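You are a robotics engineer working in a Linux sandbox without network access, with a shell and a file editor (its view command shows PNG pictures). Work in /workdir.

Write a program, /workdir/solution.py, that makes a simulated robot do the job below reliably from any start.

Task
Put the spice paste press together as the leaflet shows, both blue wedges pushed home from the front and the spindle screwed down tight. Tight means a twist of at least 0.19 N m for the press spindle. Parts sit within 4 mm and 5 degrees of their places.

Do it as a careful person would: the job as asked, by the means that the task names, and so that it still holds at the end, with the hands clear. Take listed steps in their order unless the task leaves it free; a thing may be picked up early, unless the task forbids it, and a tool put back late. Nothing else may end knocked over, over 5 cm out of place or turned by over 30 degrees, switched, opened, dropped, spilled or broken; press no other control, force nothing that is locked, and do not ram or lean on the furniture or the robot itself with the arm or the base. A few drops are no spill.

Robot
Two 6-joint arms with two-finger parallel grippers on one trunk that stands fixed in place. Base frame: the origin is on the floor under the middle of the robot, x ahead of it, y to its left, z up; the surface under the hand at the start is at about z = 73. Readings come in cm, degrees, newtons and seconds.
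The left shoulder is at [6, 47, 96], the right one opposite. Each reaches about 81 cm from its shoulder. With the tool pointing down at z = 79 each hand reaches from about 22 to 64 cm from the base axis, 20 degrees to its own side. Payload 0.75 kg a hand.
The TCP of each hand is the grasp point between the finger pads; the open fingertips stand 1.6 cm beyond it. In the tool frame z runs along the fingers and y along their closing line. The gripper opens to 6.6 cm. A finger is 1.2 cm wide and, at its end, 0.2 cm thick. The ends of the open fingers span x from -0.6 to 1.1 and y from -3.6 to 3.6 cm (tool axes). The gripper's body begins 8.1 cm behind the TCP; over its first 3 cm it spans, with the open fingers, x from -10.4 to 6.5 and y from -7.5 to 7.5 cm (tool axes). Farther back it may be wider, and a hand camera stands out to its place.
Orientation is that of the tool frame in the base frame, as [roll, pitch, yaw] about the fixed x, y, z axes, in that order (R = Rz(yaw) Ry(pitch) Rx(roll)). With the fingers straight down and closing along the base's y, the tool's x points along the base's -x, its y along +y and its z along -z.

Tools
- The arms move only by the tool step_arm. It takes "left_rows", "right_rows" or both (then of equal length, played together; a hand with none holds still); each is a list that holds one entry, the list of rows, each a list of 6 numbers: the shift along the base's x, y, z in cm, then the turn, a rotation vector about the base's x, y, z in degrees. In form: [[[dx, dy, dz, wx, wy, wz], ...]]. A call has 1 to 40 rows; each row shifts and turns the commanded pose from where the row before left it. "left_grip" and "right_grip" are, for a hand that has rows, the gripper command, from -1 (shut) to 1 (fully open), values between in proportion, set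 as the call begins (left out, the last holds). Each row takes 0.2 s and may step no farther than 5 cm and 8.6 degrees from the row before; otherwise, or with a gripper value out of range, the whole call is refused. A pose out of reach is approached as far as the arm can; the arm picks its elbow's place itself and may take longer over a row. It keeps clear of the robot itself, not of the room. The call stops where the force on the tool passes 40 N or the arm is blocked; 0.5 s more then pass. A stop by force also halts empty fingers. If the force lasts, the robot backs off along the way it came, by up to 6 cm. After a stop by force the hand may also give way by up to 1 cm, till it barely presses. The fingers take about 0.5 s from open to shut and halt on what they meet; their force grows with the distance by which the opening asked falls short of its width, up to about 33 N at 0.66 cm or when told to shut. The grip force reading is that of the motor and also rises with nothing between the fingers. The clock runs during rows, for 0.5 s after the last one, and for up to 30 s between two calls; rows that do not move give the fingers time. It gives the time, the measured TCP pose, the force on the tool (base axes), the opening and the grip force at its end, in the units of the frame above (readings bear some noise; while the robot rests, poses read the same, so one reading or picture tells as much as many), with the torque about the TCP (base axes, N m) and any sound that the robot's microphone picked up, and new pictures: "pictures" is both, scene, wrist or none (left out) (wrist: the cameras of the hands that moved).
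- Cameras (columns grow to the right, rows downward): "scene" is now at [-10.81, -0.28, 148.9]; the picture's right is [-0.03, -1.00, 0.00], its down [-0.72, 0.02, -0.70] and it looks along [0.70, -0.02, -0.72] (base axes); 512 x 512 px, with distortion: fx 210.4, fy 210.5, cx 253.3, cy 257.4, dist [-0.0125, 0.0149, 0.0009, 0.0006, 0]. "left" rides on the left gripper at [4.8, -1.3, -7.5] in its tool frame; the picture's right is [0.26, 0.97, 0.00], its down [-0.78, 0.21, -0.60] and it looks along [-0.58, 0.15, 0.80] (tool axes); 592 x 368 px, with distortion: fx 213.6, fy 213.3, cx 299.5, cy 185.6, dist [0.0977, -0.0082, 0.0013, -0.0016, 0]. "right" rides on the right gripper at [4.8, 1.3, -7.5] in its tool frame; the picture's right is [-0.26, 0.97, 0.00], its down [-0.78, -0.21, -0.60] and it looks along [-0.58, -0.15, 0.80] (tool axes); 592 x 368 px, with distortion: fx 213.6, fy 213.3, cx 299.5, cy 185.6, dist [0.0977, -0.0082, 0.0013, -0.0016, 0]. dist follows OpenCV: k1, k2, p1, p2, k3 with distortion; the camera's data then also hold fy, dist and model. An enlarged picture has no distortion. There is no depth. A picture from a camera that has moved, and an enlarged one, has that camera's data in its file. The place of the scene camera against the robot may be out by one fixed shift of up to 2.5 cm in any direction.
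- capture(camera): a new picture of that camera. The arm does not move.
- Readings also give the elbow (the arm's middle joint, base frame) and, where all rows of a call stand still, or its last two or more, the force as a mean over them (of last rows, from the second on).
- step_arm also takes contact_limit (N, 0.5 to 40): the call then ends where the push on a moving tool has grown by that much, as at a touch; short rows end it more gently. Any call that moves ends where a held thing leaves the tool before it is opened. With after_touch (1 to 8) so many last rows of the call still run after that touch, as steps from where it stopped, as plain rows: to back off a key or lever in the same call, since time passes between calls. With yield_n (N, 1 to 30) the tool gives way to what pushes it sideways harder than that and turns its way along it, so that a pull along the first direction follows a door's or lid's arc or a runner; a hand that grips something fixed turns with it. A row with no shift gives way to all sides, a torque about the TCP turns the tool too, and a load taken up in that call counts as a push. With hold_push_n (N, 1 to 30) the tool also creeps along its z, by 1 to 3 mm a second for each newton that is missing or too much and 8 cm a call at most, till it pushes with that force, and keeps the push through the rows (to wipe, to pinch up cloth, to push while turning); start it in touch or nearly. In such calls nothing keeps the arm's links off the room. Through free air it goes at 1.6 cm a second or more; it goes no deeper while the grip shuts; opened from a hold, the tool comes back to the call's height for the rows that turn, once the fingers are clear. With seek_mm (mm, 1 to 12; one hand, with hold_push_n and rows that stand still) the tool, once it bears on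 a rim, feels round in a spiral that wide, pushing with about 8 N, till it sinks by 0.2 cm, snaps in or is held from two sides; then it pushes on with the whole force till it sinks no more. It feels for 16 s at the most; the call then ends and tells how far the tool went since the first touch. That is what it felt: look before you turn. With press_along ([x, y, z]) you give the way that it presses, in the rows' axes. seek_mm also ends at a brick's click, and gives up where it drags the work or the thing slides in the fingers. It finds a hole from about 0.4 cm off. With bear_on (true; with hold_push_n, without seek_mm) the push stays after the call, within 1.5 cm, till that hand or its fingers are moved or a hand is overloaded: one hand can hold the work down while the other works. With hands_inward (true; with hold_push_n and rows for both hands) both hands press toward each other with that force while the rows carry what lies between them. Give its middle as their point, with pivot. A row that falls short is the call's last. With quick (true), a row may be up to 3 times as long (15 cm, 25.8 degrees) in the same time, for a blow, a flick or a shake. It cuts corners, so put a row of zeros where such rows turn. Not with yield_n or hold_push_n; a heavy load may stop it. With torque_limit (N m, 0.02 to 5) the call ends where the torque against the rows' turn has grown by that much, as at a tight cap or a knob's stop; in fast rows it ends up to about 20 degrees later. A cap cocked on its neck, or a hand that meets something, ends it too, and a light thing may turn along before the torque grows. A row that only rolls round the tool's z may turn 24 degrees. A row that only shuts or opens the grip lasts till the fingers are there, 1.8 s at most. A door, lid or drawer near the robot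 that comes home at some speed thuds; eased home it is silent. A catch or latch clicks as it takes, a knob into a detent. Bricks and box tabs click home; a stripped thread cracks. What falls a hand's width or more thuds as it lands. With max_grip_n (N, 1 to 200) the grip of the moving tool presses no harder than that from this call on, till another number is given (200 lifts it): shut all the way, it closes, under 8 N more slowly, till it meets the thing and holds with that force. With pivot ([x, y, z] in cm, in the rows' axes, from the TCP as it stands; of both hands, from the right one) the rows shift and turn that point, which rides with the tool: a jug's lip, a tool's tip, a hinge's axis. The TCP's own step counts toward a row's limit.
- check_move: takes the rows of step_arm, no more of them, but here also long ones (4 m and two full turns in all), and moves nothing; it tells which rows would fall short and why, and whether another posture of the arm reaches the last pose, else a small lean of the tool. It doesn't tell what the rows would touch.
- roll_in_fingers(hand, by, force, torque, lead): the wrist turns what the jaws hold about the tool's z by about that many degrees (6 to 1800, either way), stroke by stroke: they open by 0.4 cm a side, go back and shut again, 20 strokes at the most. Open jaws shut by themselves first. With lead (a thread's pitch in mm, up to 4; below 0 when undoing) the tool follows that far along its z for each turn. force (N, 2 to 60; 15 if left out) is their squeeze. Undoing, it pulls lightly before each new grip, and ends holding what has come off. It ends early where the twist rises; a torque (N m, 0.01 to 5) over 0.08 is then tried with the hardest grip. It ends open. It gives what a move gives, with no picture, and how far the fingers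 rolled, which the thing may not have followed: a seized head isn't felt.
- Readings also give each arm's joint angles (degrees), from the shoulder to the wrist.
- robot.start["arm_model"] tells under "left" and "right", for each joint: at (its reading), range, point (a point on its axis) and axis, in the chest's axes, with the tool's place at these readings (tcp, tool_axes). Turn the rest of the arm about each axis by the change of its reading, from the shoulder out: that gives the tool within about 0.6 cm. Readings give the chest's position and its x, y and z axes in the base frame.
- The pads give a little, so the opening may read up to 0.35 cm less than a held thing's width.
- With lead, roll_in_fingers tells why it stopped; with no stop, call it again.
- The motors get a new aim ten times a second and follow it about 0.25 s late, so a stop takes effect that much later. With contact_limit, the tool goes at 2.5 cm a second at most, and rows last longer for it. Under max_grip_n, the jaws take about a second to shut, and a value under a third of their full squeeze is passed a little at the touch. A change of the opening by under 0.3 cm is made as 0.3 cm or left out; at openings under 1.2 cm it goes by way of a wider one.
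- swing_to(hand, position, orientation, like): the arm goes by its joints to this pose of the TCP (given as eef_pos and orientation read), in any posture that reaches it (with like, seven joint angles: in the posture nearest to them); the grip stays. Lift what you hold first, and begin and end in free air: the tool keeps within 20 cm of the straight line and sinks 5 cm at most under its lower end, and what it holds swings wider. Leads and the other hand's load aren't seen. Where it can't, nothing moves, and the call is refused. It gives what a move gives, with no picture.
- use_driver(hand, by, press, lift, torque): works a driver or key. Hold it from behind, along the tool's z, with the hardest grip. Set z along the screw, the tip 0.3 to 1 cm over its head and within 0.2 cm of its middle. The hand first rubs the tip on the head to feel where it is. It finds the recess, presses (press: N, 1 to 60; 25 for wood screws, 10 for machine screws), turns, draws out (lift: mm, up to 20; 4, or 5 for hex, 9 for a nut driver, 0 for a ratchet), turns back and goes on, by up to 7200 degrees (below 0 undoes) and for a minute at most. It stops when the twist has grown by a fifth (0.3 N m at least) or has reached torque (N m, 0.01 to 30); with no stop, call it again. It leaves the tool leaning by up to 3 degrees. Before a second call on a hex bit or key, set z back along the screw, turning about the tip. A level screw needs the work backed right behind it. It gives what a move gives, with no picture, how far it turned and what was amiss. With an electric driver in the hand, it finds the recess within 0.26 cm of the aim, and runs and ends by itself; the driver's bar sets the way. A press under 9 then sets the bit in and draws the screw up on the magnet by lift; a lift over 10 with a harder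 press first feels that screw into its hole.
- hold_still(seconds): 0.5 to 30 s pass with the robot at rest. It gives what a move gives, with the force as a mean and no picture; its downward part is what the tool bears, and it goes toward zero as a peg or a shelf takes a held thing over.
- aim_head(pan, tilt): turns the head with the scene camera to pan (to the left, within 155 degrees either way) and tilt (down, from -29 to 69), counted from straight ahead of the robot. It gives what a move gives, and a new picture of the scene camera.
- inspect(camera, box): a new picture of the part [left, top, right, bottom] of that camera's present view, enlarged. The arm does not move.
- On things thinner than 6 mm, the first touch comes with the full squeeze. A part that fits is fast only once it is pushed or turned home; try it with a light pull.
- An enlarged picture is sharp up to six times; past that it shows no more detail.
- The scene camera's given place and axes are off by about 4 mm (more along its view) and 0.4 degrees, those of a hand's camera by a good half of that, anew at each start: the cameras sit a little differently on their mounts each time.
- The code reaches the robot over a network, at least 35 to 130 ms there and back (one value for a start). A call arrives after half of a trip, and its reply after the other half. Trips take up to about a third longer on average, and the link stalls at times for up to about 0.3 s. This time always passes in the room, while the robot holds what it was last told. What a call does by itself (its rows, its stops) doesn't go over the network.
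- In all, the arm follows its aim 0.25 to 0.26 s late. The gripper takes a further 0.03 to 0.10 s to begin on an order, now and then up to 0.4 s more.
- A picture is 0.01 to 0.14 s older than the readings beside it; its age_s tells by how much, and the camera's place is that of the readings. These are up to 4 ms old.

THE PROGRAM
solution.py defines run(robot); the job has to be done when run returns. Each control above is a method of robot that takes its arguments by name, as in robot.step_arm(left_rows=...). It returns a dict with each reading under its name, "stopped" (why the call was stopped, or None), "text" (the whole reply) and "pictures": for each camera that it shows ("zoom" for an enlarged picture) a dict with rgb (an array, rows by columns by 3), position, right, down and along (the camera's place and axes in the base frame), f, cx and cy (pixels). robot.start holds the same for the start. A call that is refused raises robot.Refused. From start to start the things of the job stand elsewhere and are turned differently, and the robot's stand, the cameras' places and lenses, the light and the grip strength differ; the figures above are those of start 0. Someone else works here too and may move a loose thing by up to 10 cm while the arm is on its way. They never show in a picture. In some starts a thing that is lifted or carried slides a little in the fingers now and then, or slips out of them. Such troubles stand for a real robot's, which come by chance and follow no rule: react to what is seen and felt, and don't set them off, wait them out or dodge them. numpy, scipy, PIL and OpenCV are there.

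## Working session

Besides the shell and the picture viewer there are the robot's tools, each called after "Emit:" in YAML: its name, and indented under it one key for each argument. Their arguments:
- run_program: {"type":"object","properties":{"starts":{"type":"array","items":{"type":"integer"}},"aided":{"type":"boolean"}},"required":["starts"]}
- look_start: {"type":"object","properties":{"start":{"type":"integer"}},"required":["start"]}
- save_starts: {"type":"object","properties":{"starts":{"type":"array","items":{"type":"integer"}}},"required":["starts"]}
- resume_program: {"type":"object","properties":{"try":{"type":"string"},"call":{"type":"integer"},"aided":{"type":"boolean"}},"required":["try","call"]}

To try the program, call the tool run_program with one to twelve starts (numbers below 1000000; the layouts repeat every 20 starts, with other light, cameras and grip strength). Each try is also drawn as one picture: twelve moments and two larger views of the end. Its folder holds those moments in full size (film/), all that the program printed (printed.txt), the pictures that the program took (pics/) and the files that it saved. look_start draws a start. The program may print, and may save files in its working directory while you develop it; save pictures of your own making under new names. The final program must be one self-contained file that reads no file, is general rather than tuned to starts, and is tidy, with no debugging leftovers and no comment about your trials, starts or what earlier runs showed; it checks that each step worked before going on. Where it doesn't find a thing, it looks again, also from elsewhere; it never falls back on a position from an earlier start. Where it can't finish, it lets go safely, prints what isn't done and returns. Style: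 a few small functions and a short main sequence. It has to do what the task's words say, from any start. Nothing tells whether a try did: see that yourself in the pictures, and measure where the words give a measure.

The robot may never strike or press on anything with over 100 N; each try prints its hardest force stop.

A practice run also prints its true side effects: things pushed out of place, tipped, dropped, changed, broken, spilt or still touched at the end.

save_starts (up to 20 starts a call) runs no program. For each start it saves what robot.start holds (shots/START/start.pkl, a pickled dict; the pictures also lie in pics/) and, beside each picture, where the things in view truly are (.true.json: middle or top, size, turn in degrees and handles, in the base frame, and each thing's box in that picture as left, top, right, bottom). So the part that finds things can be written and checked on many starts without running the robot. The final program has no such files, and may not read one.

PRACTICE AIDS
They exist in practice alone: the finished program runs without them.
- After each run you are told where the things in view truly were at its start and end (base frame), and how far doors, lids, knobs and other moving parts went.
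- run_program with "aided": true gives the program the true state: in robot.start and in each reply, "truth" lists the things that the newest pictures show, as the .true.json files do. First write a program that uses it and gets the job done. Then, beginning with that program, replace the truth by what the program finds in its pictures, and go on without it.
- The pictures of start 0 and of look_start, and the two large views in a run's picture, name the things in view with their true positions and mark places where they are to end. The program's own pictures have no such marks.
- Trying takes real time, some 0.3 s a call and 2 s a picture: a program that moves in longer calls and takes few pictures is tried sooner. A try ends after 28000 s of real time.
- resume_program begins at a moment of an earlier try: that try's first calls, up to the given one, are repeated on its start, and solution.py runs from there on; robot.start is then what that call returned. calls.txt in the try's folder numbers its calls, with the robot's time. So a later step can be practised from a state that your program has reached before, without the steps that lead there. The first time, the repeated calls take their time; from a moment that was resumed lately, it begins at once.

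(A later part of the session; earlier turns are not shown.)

Emit:
run_program:
  starts: [70,71,72,73,74,75,76,77,78,79]
  aided: false

```text
start 70: the program ran to its end; ended at 1351 s after 925 calls; force stops 0; side effects: none; picture: runs/046_start70/film.png
truly, at the start (base frame, cm): paste press base middle [52.0, 7.0, 80.7], turned -90.0 degrees; mould frame middle [64.2, 42.5, 75.5], turned -90.0 degrees; long divider middle [54.5, 42.5, 75.5], turned -90.0 degrees; short divider middle [48.8, 42.5, 75.5], turned -90.0 degrees; red press block middle [48.8, -12.5, 76.1], turned -2.0 degrees; red press block middle [48.3, -27.3, 76.1], turned -2.0 degrees; black press block middle [48.6, -19.9, 76.1], turned -2.0 degrees; black press block middle [48.0, -34.7, 76.1], turned -2.0 degrees; pressure plate middle [65.6, -24.3, 74.9], turned -92.0 degrees; press beam middle [57.1, -23.9, 74.9], turned -92.0 degrees; locking wedge middle [51.9, 30.0, 74.7], turned -90.0 degrees; locking wedge middle [51.9, 24.8, 74.7], turned -90.0 degrees; press spindle middle [64.5, 27.0, 77.9], turned -90.0 degrees; parts board middle [58.0, 36.5, 75.4], turned -90.0 degrees
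truly, at the end (base frame, cm): paste press base middle [51.1, 7.2, 80.7], turned -91.0 degrees; mould frame middle [51.0, 7.3, 78.2], turned -91.0 degrees; short divider middle [51.0, 7.4, 78.2], turned -1.0 degrees; red press block middle [48.8, 10.8, 78.8], turned -91.0 degrees; black press block middle [48.7, 4.1, 78.8], turned -91.0 degrees; pressure plate middle [51.1, 7.3, 82.2], turned 90.0 degrees; press beam middle [51.1, 7.3, 85.3], turned -91.0 degrees; locking wedge middle [51.1, -2.8, 87.1], turned -90.0 degrees; locking wedge middle [51.3, 17.2, 87.1], turned -91.0 degrees; press spindle middle [51.1, 7.3, 86.6], turned -91.0 degrees
truly, parts that move: second towel arm turns from 0 (shut) to 122 (open) degrees: 77 at the start, 77 to 77 on the way, 77 at the end; lowest towel arm turns from 0 (shut) to 122 (open) degrees: 42 at the start, 42 to 42 on the way, 42 at the end
Looking again: the black block is not where it was
The press is put together.

start 71: the program ran to its end; ended at 1218 s after 829 calls; force stops 0; side effects: none; picture: runs/046_start71/film.png
truly, at the start (base frame, cm): paste press base middle [57.0, 2.0, 80.7], turned -90.0 degrees; mould frame middle [69.2, 37.5, 75.5], turned -90.0 degrees; long divider middle [59.5, 37.5, 75.5], turned -90.0 degrees; short divider middle [53.8, 37.5, 75.5], turned -90.0 degrees; red press block middle [55.2, -17.7, 76.1], turned -7.0 degrees; red press block middle [53.4, -32.4, 76.1], turned -7.0 degrees; black press block middle [54.3, -25.0, 76.1], turned -7.0 degrees; black press block middle [52.5, -39.7, 76.1], turned -7.0 degrees; pressure plate middle [70.9, -30.7, 74.9], turned -97.0 degrees; press beam middle [62.5, -29.7, 74.9], turned -97.0 degrees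; locking wedge middle [56.9, 25.0, 74.7], turned -90.0 degrees; locking wedge middle [56.9, 19.8, 74.7], turned -90.0 degrees; press spindle middle [69.5, 22.0, 77.9], turned -90.0 degrees; parts board middle [62.5, -29.7, 73.4], turned -97.0 degrees
truly, at the end (base frame, cm): paste press base middle [56.4, 2.4, 80.7], turned -90.0 degrees; mould frame middle [56.3, 2.3, 78.2], turned -90.0 degrees; short divider middle [56.3, 2.4, 78.2], turned 180.0 degrees; red press block middle [54.1, 5.8, 78.8], turned -90.0 degrees; black press block middle [54.1, -1.0, 78.8], turned -90.0 degrees; pressure plate middle [56.3, 2.4, 82.2], turned 90.0 degrees; press beam middle [56.4, 2.3, 85.3], turned -90.0 degrees; locking wedge middle [56.5, -7.7, 87.1], turned -90.0 degrees; locking wedge middle [56.6, 12.3, 87.1], turned -90.0 degrees; press spindle middle [56.4, 2.3, 86.6], turned -150.0 degrees
truly, parts that move: second towel arm turns from 0 (shut) to 122 (open) degrees: 77 at the start, 77 to 77 on the way, 77 at the end; lowest towel arm turns from 0 (shut) to 122 (open) degrees: 42 at the start, 42 to 42 on the way, 42 at the end
Looking again: the left camera does not show what it should
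The press is put together.

start 72: the program ran to its end; ended at 1308 s after 891 calls; force stops 0; side effects: none; picture: runs/046_start72/film.png
truly, at the start (base frame, cm): paste press base middle [52.0, 2.0, 80.7], turned -90.0 degrees; mould frame middle [64.2, 37.5, 75.5], turned -90.0 degrees; long divider middle [54.5, 37.5, 75.5], turned -90.0 degrees; short divider middle [48.8, 37.5, 75.5], turned -90.0 degrees; red press block middle [49.3, -16.4, 76.1], turned 0.0 degrees; red press block middle [49.3, -31.2, 76.1], turned 0.0 degrees; black press block middle [49.3, -23.8, 76.1], turned 0.0 degrees; black press block middle [49.3, -38.6, 76.1], turned 0.0 degrees; pressure plate middle [66.5, -27.5, 74.9], turned -90.0 degrees; press beam middle [58.0, -27.5, 74.9], turned -90.0 degrees; locking wedge middle [51.9, 25.0, 74.7], turned -90.0 degrees; locking wedge middle [51.9, 19.8, 74.7], turned -90.0 degrees; press spindle middle [64.5, 22.0, 77.9], turned -90.0 degrees; parts board middle [58.0, 31.5, 75.4], turned -90.0 degrees; parts board middle [58.0, -27.5, 73.4], turned -90.0 degrees
truly, at the end (base frame, cm): paste press base middle [51.3, 2.1, 80.7], turned -90.0 degrees; mould frame middle [51.3, 2.2, 78.2], turned -90.0 degrees; short divider middle [51.3, 2.3, 78.2], turned -180.0 degrees; red press block middle [53.7, 5.6, 78.8], turned 90.0 degrees; red press block middle [49.1, 5.6, 78.8], turned 90.0 degrees; black press block middle [53.6, -1.1, 78.8], turned -90.0 degrees; black press block middle [49.1, -1.2, 78.8], turned -90.0 degrees; pressure plate middle [51.2, 2.0, 82.2], turned 90.0 degrees; press beam middle [51.2, 2.2, 85.3], turned -90.0 degrees; locking wedge middle [51.4, -7.9, 87.1],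 turned -90.0 degrees; locking wedge middle [51.3, 12.1, 87.1], turned -90.0 degrees; press spindle middle [51.2, 2.2, 86.6], turned -151.0 degrees
truly, parts that move: second towel arm turns from 0 (shut) to 122 (open) degrees: 77 at the start, 77 to 77 on the way, 77 at the end; lowest towel arm turns from 0 (shut) to 122 (open) degrees: 42 at the start, 42 to 42 on the way, 42 at the end
The press is put together.

start 73: the program ran to its end; ended at 1353 s after 910 calls; force stops 0; side effects: none; picture: runs/046_start73/film.png
truly, at the start (base frame, cm): paste press base middle [52.0, -3.0, 80.7], turned -90.0 degrees; mould frame middle [64.2, 32.5, 75.5], turned -90.0 degrees; long divider middle [54.5, 32.5, 75.5], turned -90.0 degrees; short divider middle [48.8, 32.5, 75.5], turned -90.0 degrees; red press block middle [49.4, -24.4, 76.1], turned -2.0 degrees; red press block middle [49.0, -39.2, 76.1], turned -2.0 degrees; black press block middle [49.2, -31.8, 76.1], turned -2.0 degrees; black press block middle [48.8, -46.6, 76.1], turned -2.0 degrees; pressure plate middle [66.3, -35.9, 74.9], turned -92.0 degrees; press beam middle [57.8, -35.7, 74.9], turned -92.0 degrees; locking wedge middle [51.9, 20.0, 74.7], turned -90.0 degrees; locking wedge middle [51.9, 14.8, 74.7], turned -90.0 degrees; press spindle middle [64.5, 17.0, 77.9], turned -90.0 degrees; parts board middle [57.8, -35.7, 73.4], turned -92.0 degrees; parts board middle [58.0, 26.5, 75.4], turned -90.0 degrees
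truly, at the end (base frame, cm): paste press base middle [51.1, -3.2, 80.7], turned -89.0 degrees; mould frame middle [51.1, -3.2, 78.2], turned -89.0 degrees; short divider middle [51.1, -3.2, 78.2], turned 1.0 degrees; red press block middle [53.4, 0.3, 78.8], turned -89.0 degrees; red press block middle [48.8, 0.3, 78.8], turned -89.0 degrees; black press block middle [48.8, -6.8, 78.8], turned -89.0 degrees; pressure plate middle [51.2, -3.3, 82.2], turned 91.0 degrees; press beam middle [51.1, -3.2, 85.3], turned 91.0 degrees; locking wedge middle [51.4, -13.2, 87.1], turned -89.0 degrees; locking wedge middle [51.0, 6.8, 87.1], turned -89.0 degrees; press spindle middle [51.1, -3.2, 86.6], turned -149.0 degrees
truly, parts that move: second towel arm turns from 0 (shut) to 122 (open) degrees: 77 at the start, 77 to 77 on the way, 77 at the end; lowest towel arm turns from 0 (shut) to 122 (open) degrees: 42 at the start, 42 to 42 on the way, 42 at the end
Looking again: the left camera does not show what it should
The press is put together.

start 74: the program ran to its end; ended at 1475 s after 969 calls; force stops 0; side effects: none; picture: runs/046_start74/film.png
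truly, at the start (base frame, cm): paste press base middle [57.0, 2.0, 80.7], turned -90.0 degrees; mould frame middle [69.2, 37.5, 75.5], turned -90.0 degrees; long divider middle [59.5, 37.5, 75.5], turned -90.0 degrees; short divider middle [53.8, 37.5, 75.5], turned -90.0 degrees; red press block middle [54.4, -20.3, 76.1], turned -1.0 degrees; red press block middle [54.1, -35.0, 76.1], turned -1.0 degrees; black press block middle [54.3, -27.7, 76.1], turned -1.0 degrees; black press block middle [54.0, -42.4, 76.1], turned -1.0 degrees; pressure plate middle [71.4, -31.7, 74.9], turned -91.0 degrees; press beam middle [62.9, -31.5, 74.9], turned -91.0 degrees; locking wedge middle [56.9, 25.0, 74.7], turned -90.0 degrees; locking wedge middle [56.9, 19.8, 74.7], turned -90.0 degrees; press spindle middle [69.5, 22.0, 77.9], turned -90.0 degrees; parts board middle [62.9, -31.5, 73.4], turned -91.0 degrees
truly, at the end (base frame, cm): paste press base middle [55.1, 2.0, 80.7], turned -90.0 degrees; mould frame middle [55.0, 1.9, 78.2], turned -90.0 degrees; short divider middle [55.0, 1.9, 78.2], turned 180.0 degrees; red press block middle [52.8, 5.3, 78.8], turned 91.0 degrees; red press block middle [57.4, 5.5, 78.8], turned 90.0 degrees; black press block middle [52.8, -1.5, 78.8], turned -90.0 degrees; pressure plate middle [55.1, 2.1, 82.2], turned 90.0 degrees; press beam middle [55.0, 2.0, 85.3], turned -90.0 degrees; locking wedge middle [55.2, -8.0, 87.1], turned -90.0 degrees; locking wedge middle [55.1, 11.9, 87.1], turned -90.0 degrees; press spindle middle [55.0, 2.0, 86.6], turned -166.0 degrees
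truly, parts that move: second towel arm turns from 0 (shut) to 122 (open) degrees: 77 at the start, 77 to 77 on the way, 77 at the end; lowest towel arm turns from 0 (shut) to 122 (open) degrees: 42 at the start, 42 to 42 on the way, 42 at the end
Looking again: stopped in row 7 (right hand): the held thing left the tool
Looking again: stopped in row 9 (right hand): the held thing left the tool
Looking again: stopped in row 5 (right hand): the held thing left the tool
The press is put together.

start 75: the program ran to its end; ended at 1246 s after 856 calls; force stops 0; side effects: none; picture: runs/046_start75/film.png
truly, at the start (base frame, cm): paste press base middle [52.0, 2.0, 80.7], turned -90.0 degrees; mould frame middle [64.2, 37.5, 75.5], turned -90.0 degrees; long divider middle [54.5, 37.5, 75.5], turned -90.0 degrees; short divider middle [48.8, 37.5, 75.5], turned -90.0 degrees; red press block middle [49.3, -16.4, 76.1], turned 0.0 degrees; red press block middle [49.3, -31.2, 76.1], turned 0.0 degrees; black press block middle [49.3, -23.8, 76.1], turned 0.0 degrees; black press block middle [49.3, -38.6, 76.1], turned 0.0 degrees; pressure plate middle [66.5, -27.5, 74.9], turned -90.0 degrees; press beam middle [58.0, -27.5, 74.9], turned -90.0 degrees; locking wedge middle [51.9, 25.0, 74.7], turned -90.0 degrees; locking wedge middle [51.9, 19.8, 74.7], turned -90.0 degrees; press spindle middle [64.5, 22.0, 77.9], turned -90.0 degrees; parts board middle [58.0, 31.5, 75.4], turned -90.0 degrees
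truly, at the end (base frame, cm): paste press base middle [51.3, 2.2, 80.7], turned -90.0 degrees; mould frame middle [51.3, 2.3, 78.2], turned -90.0 degrees; short divider middle [51.3, 2.3, 78.2], turned 0.0 degrees; red press block middle [53.6, 5.8, 78.8], turned 91.0 degrees; red press block middle [49.1, 5.8, 78.8], turned -90.0 degrees; black press block middle [49.0, -1.1, 78.8], turned 90.0 degrees; pressure plate middle [51.3, 2.2, 82.2], turned 90.0 degrees; press beam middle [51.3, 2.3, 85.3], turned -90.0 degrees; locking wedge middle [51.5, -7.8, 87.1], turned -90.0 degrees; locking wedge middle [51.4, 12.3, 87.1], turned -90.0 degrees; press spindle middle [51.3, 2.3, 86.6], turned -150.0 degrees
truly, parts that move: second towel arm turns from 0 (shut) to 122 (open) degrees: 77 at the start, 77 to 77 on the way, 77 at the end; lowest towel arm turns from 0 (shut) to 122 (open) degrees: 42 at the start, 42 to 42 on the way, 42 at the end
The press is put together.

start 76: the program ran to its end; ended at 1249 s after 867 calls; force stops 0; side effects: none; picture: runs/046_start76/film.png
truly, at the start (base frame, cm): paste press base middle [52.0, 2.0, 80.7], turned -90.0 degrees; mould frame middle [64.2, 37.5, 75.5], turned -90.0 degrees; long divider middle [54.5, 37.5, 75.5], turned -90.0 degrees; short divider middle [48.8, 37.5, 75.5], turned -90.0 degrees; red press block middle [49.3, -16.4, 76.1], turned 0.0 degrees; red press block middle [49.3, -31.2, 76.1], turned 0.0 degrees; black press block middle [49.3, -23.8, 76.1], turned 0.0 degrees; black press block middle [49.3, -38.6, 76.1], turned 0.0 degrees; pressure plate middle [66.5, -27.5, 74.9], turned -90.0 degrees; press beam middle [58.0, -27.5, 74.9], turned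 -90.0 degrees; locking wedge middle [51.9, 25.0, 74.7], turned -90.0 degrees; locking wedge middle [51.9, 19.8, 74.7], turned -90.0 degrees; press spindle middle [64.5, 22.0, 77.9], turned -90.0 degrees; parts board middle [58.0, -27.5, 73.4], turned -90.0 degrees
truly, at the end (base frame, cm): paste press base middle [51.3, 2.4, 80.7], turned -90.0 degrees; mould frame middle [51.3, 2.4, 78.2], turned -90.0 degrees; long divider middle [51.3, 2.5, 78.2], turned -90.0 degrees; short divider middle [51.2, 2.5, 78.2], turned 180.0 degrees; red press block middle [53.5, 5.9, 78.8], turned 90.0 degrees; red press block middle [49.0, 6.0, 78.8], turned -90.0 degrees; black press block middle [53.6, -0.9, 78.8], turned -90.0 degrees; black press block middle [49.0, -1.0, 78.8], turned -90.0 degrees; pressure plate middle [51.3, 2.5, 82.2], turned 90.0 degrees; press beam middle [51.3, 2.5, 85.3], turned -90.0 degrees; locking wedge middle [51.4, -7.6, 87.1], turned -90.0 degrees; locking wedge middle [51.4, 12.4, 87.1], turned -90.0 degrees; press spindle middle [51.3, 2.5, 86.6], turned -151.0 degrees
truly, parts that move: second towel arm turns from 0 (shut) to 122 (open) degrees: 77 at the start, 77 to 77 on the way, 77 at the end; lowest towel arm turns from 0 (shut) to 122 (open) degrees: 42 at the start, 42 to 42 on the way, 42 at the end
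The press is put together.

start 77: the program ran to its end; ended at 1191 s after 832 calls; force stops 0; side effects: none; picture: runs/046_start77/film.png
truly, at the start (base frame, cm): paste press base middle [57.0, 2.0, 80.7], turned -90.0 degrees; mould frame middle [69.2, 37.5, 75.5], turned -90.0 degrees; long divider middle [59.5, 37.5, 75.5], turned -90.0 degrees; short divider middle [53.8, 37.5, 75.5], turned -90.0 degrees; red press block middle [55.0, -19.9, 76.1], turned -8.0 degrees; red press block middle [53.0, -34.5, 76.1], turned -8.0 degrees; black press block middle [54.0, -27.2, 76.1], turned -8.0 degrees; black press block middle [52.0, -41.9, 76.1], turned -8.0 degrees; pressure plate middle [70.5, -33.2, 74.9], turned -98.0 degrees; press beam middle [62.1, -32.0, 74.9], turned -98.0 degrees; locking wedge middle [56.9, 25.0, 74.7], turned -90.0 degrees; locking wedge middle [56.9, 19.8, 74.7], turned -90.0 degrees; press spindle middle [69.5, 22.0, 77.9], turned -90.0 degrees
truly, at the end (base frame, cm): paste press base middle [56.2, 2.2, 80.7], turned -90.0 degrees; mould frame middle [56.1, 2.2, 78.2], turned -90.0 degrees; short divider middle [56.1, 2.2, 78.2], turned 180.0 degrees; red press block middle [53.9, 5.6, 78.8], turned 90.0 degrees; black press block middle [53.7, -1.1, 78.8], turned -91.0 degrees; pressure plate middle [56.1, 2.3, 82.2], turned 90.0 degrees; press beam middle [56.1, 2.3, 85.3], turned -90.0 degrees; locking wedge middle [56.3, 12.3, 87.1], turned -90.0 degrees; locking wedge middle [56.2, -7.9, 87.1], turned -90.0 degrees; press spindle middle [56.1, 2.3, 86.6], turned -150.0 degrees
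truly, parts that move: second towel arm turns from 0 (shut) to 122 (open) degrees: 77 at the start, 77 to 77 on the way, 77 at the end; lowest towel arm turns from 0 (shut) to 122 (open) degrees: 42 at the start, 42 to 42 on the way, 42 at the end
The press is put together.

start 78: the program ran to its end; ended at 1221 s after 869 calls; force stops 0; side effects: none; picture: runs/046_start78/film.png
truly, at the start (base frame, cm): paste press base middle [52.0, 2.0, 80.7], turned -90.0 degrees; mould frame middle [64.2, 37.5, 75.5], turned -90.0 degrees; long divider middle [54.5, 37.5, 75.5], turned -90.0 degrees; short divider middle [48.8, 37.5, 75.5], turned -90.0 degrees; red press block middle [49.3, -16.4, 76.1], turned 0.0 degrees; red press block middle [49.3, -31.2, 76.1], turned 0.0 degrees; black press block middle [49.3, -23.8, 76.1], turned 0.0 degrees; black press block middle [49.3, -38.6, 76.1], turned 0.0 degrees; pressure plate middle [66.5, -27.5, 74.9], turned -90.0 degrees; press beam middle [58.0, -27.5, 74.9], turned -90.0 degrees; locking wedge middle [51.9, 25.0, 74.7], turned -90.0 degrees; locking wedge middle [51.9, 19.8, 74.7], turned -90.0 degrees; press spindle middle [64.5, 22.0, 77.9], turned -90.0 degrees; parts board middle [58.0, 31.5, 75.4], turned -90.0 degrees
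truly, at the end (base frame, cm): paste press base middle [51.1, 2.0, 80.7], turned -90.0 degrees; mould frame middle [51.2, 2.0, 78.2], turned -90.0 degrees; long divider middle [51.1, 2.0, 78.2], turned -90.0 degrees; short divider middle [51.2, 2.1, 78.2], turned 0.0 degrees; red press block middle [53.5, 5.5, 78.8], turned 90.0 degrees; red press block middle [48.9, 5.6, 78.8], turned -90.0 degrees; black press block middle [49.0, -1.5, 78.8], turned 90.0 degrees; pressure plate middle [51.2, 2.0, 82.2], turned 90.0 degrees; press beam middle [51.2, 2.0, 85.3], turned -90.0 degrees; locking wedge middle [51.2, 12.0, 87.1], turned -90.0 degrees; locking wedge middle [51.2, -8.1, 87.1], turned -90.0 degrees; press spindle middle [51.2, 2.0, 86.6], turned -150.0 degrees
truly, parts that move: second towel arm turns from 0 (shut) to 122 (open) degrees: 77 at the start, 77 to 77 on the way, 77 at the end; lowest towel arm turns from 0 (shut) to 122 (open) degrees: 42 at the start, 42 to 42 on the way, 42 at the end
Looking again: the black block is not where it was
The press is put together.

start 79: the program ran to its end; ended at 1199 s after 782 calls; force stops 0; side effects: none; picture: runs/046_start79/film.png
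truly, at the start (base frame, cm): paste press base middle [52.0, 2.0, 80.7], turned -90.0 degrees; mould frame middle [64.2, 37.5, 75.5], turned -90.0 degrees; long divider middle [54.5, 37.5, 75.5], turned -90.0 degrees; short divider middle [48.8, 37.5, 75.5], turned -90.0 degrees; red press block middle [49.3, -16.4, 76.1], turned 0.0 degrees; red press block middle [49.3, -31.2, 76.1], turned 0.0 degrees; black press block middle [49.3, -23.8, 76.1], turned 0.0 degrees; black press block middle [49.3, -38.6, 76.1], turned 0.0 degrees; pressure plate middle [66.5, -27.5, 74.9], turned -90.0 degrees; press beam middle [58.0, -27.5, 74.9], turned -90.0 degrees; locking wedge middle [51.9, 25.0, 74.7], turned -90.0 degrees; locking wedge middle [51.9, 19.8, 74.7], turned -90.0 degrees; press spindle middle [64.5, 22.0, 77.9], turned -90.0 degrees; parts board middle [58.0, 31.5, 75.4], turned -90.0 degrees; parts board middle [58.0, -27.5, 73.4], turned -90.0 degrees; paste press leaflet middle [82.5, 30.0, 86.3], turned -90.0 degrees
truly, at the end (base frame, cm): paste press base middle [51.2, 2.3, 80.7], turned -91.0 degrees; mould frame middle [51.2, 2.3, 78.2], turned -91.0 degrees; short divider middle [51.2, 2.3, 78.2], turned 179.0 degrees; red press block middle [49.1, 5.8, 78.8], turned 89.0 degrees; red press block middle [53.6, 5.8, 78.8], turned 89.0 degrees; black press block middle [48.9, -1.0, 78.8], turned 89.0 degrees; pressure plate middle [51.1, 2.4, 82.2], turned 89.0 degrees; press beam middle [51.2, 2.4, 85.3], turned -91.0 degrees; locking wedge middle [51.1, -7.6, 87.1], turned -91.0 degrees; locking wedge middle [51.5, 12.3, 87.1], turned -91.0 degrees; press spindle middle [51.2, 2.4, 86.6], turned -151.0 degrees
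truly, parts that move: second towel arm turns from 0 (shut) to 122 (open) degrees: 77 at the start, 77 to 77 on the way, 77 at the end; lowest towel arm turns from 0 (shut) to 122 (open) degrees: 42 at the start, 42 to 42 on the way, 42 at the end
The press is put together.
```

```bash
cd /workdir; cmp solution.py /tmp/solution_046.py && echo same; cat dev/inner.py; python3 dev/inner.py 046_start7{0,1,2,3,4,5,6,7,8,9}; ls -la /tmp/a.jpg; df -h /workdir | tail -1
```

```text
same
# montage: for each run the last close-up with the four blocks uncovered, and the last close-up of all
import cv2,glob,os,sys,numpy as np
tiles=[]
for run in sys.argv[1:]:
    fs=sorted(glob.glob(f'/workdir/runs/{run}/pics/*zoom.png'),key=lambda f:int(os.path.basename(f).split('_')[0]))
    ims=[cv2.resize(cv2.imread(f),(280,280),interpolation=cv2.INTER_AREA) for f in fs]
    def red(im):
        b,g,r=np.moveaxis(im[100:180,70:145].astype(float)+10,2,0); return ((r/g>1.9)&(r/b>1.9)&(r>70)).sum()
    c=np.array([red(i) for i in ims]); n=len(c)
    k=max(i for i in range(int(n*0.8)) if c[i]>0.8*np.sort(c[:int(n*0.8)])[-4])
    t=np.vstack([ims[k][50:230],ims[-1][40:240]]); cv2.putText(t,run[4:],(4,16),0,0.55,(0,255,255),1); tiles.append(t)
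cv2.imwrite('/tmp/a.jpg',np.vstack([np.hstack(tiles[:5]),np.hstack(tiles[5:])]))
-rw-r--r-- 1 agent agent 324988 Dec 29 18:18 /tmp/a.jpg
/dev/vda        252G   19G   63G  24% /
```

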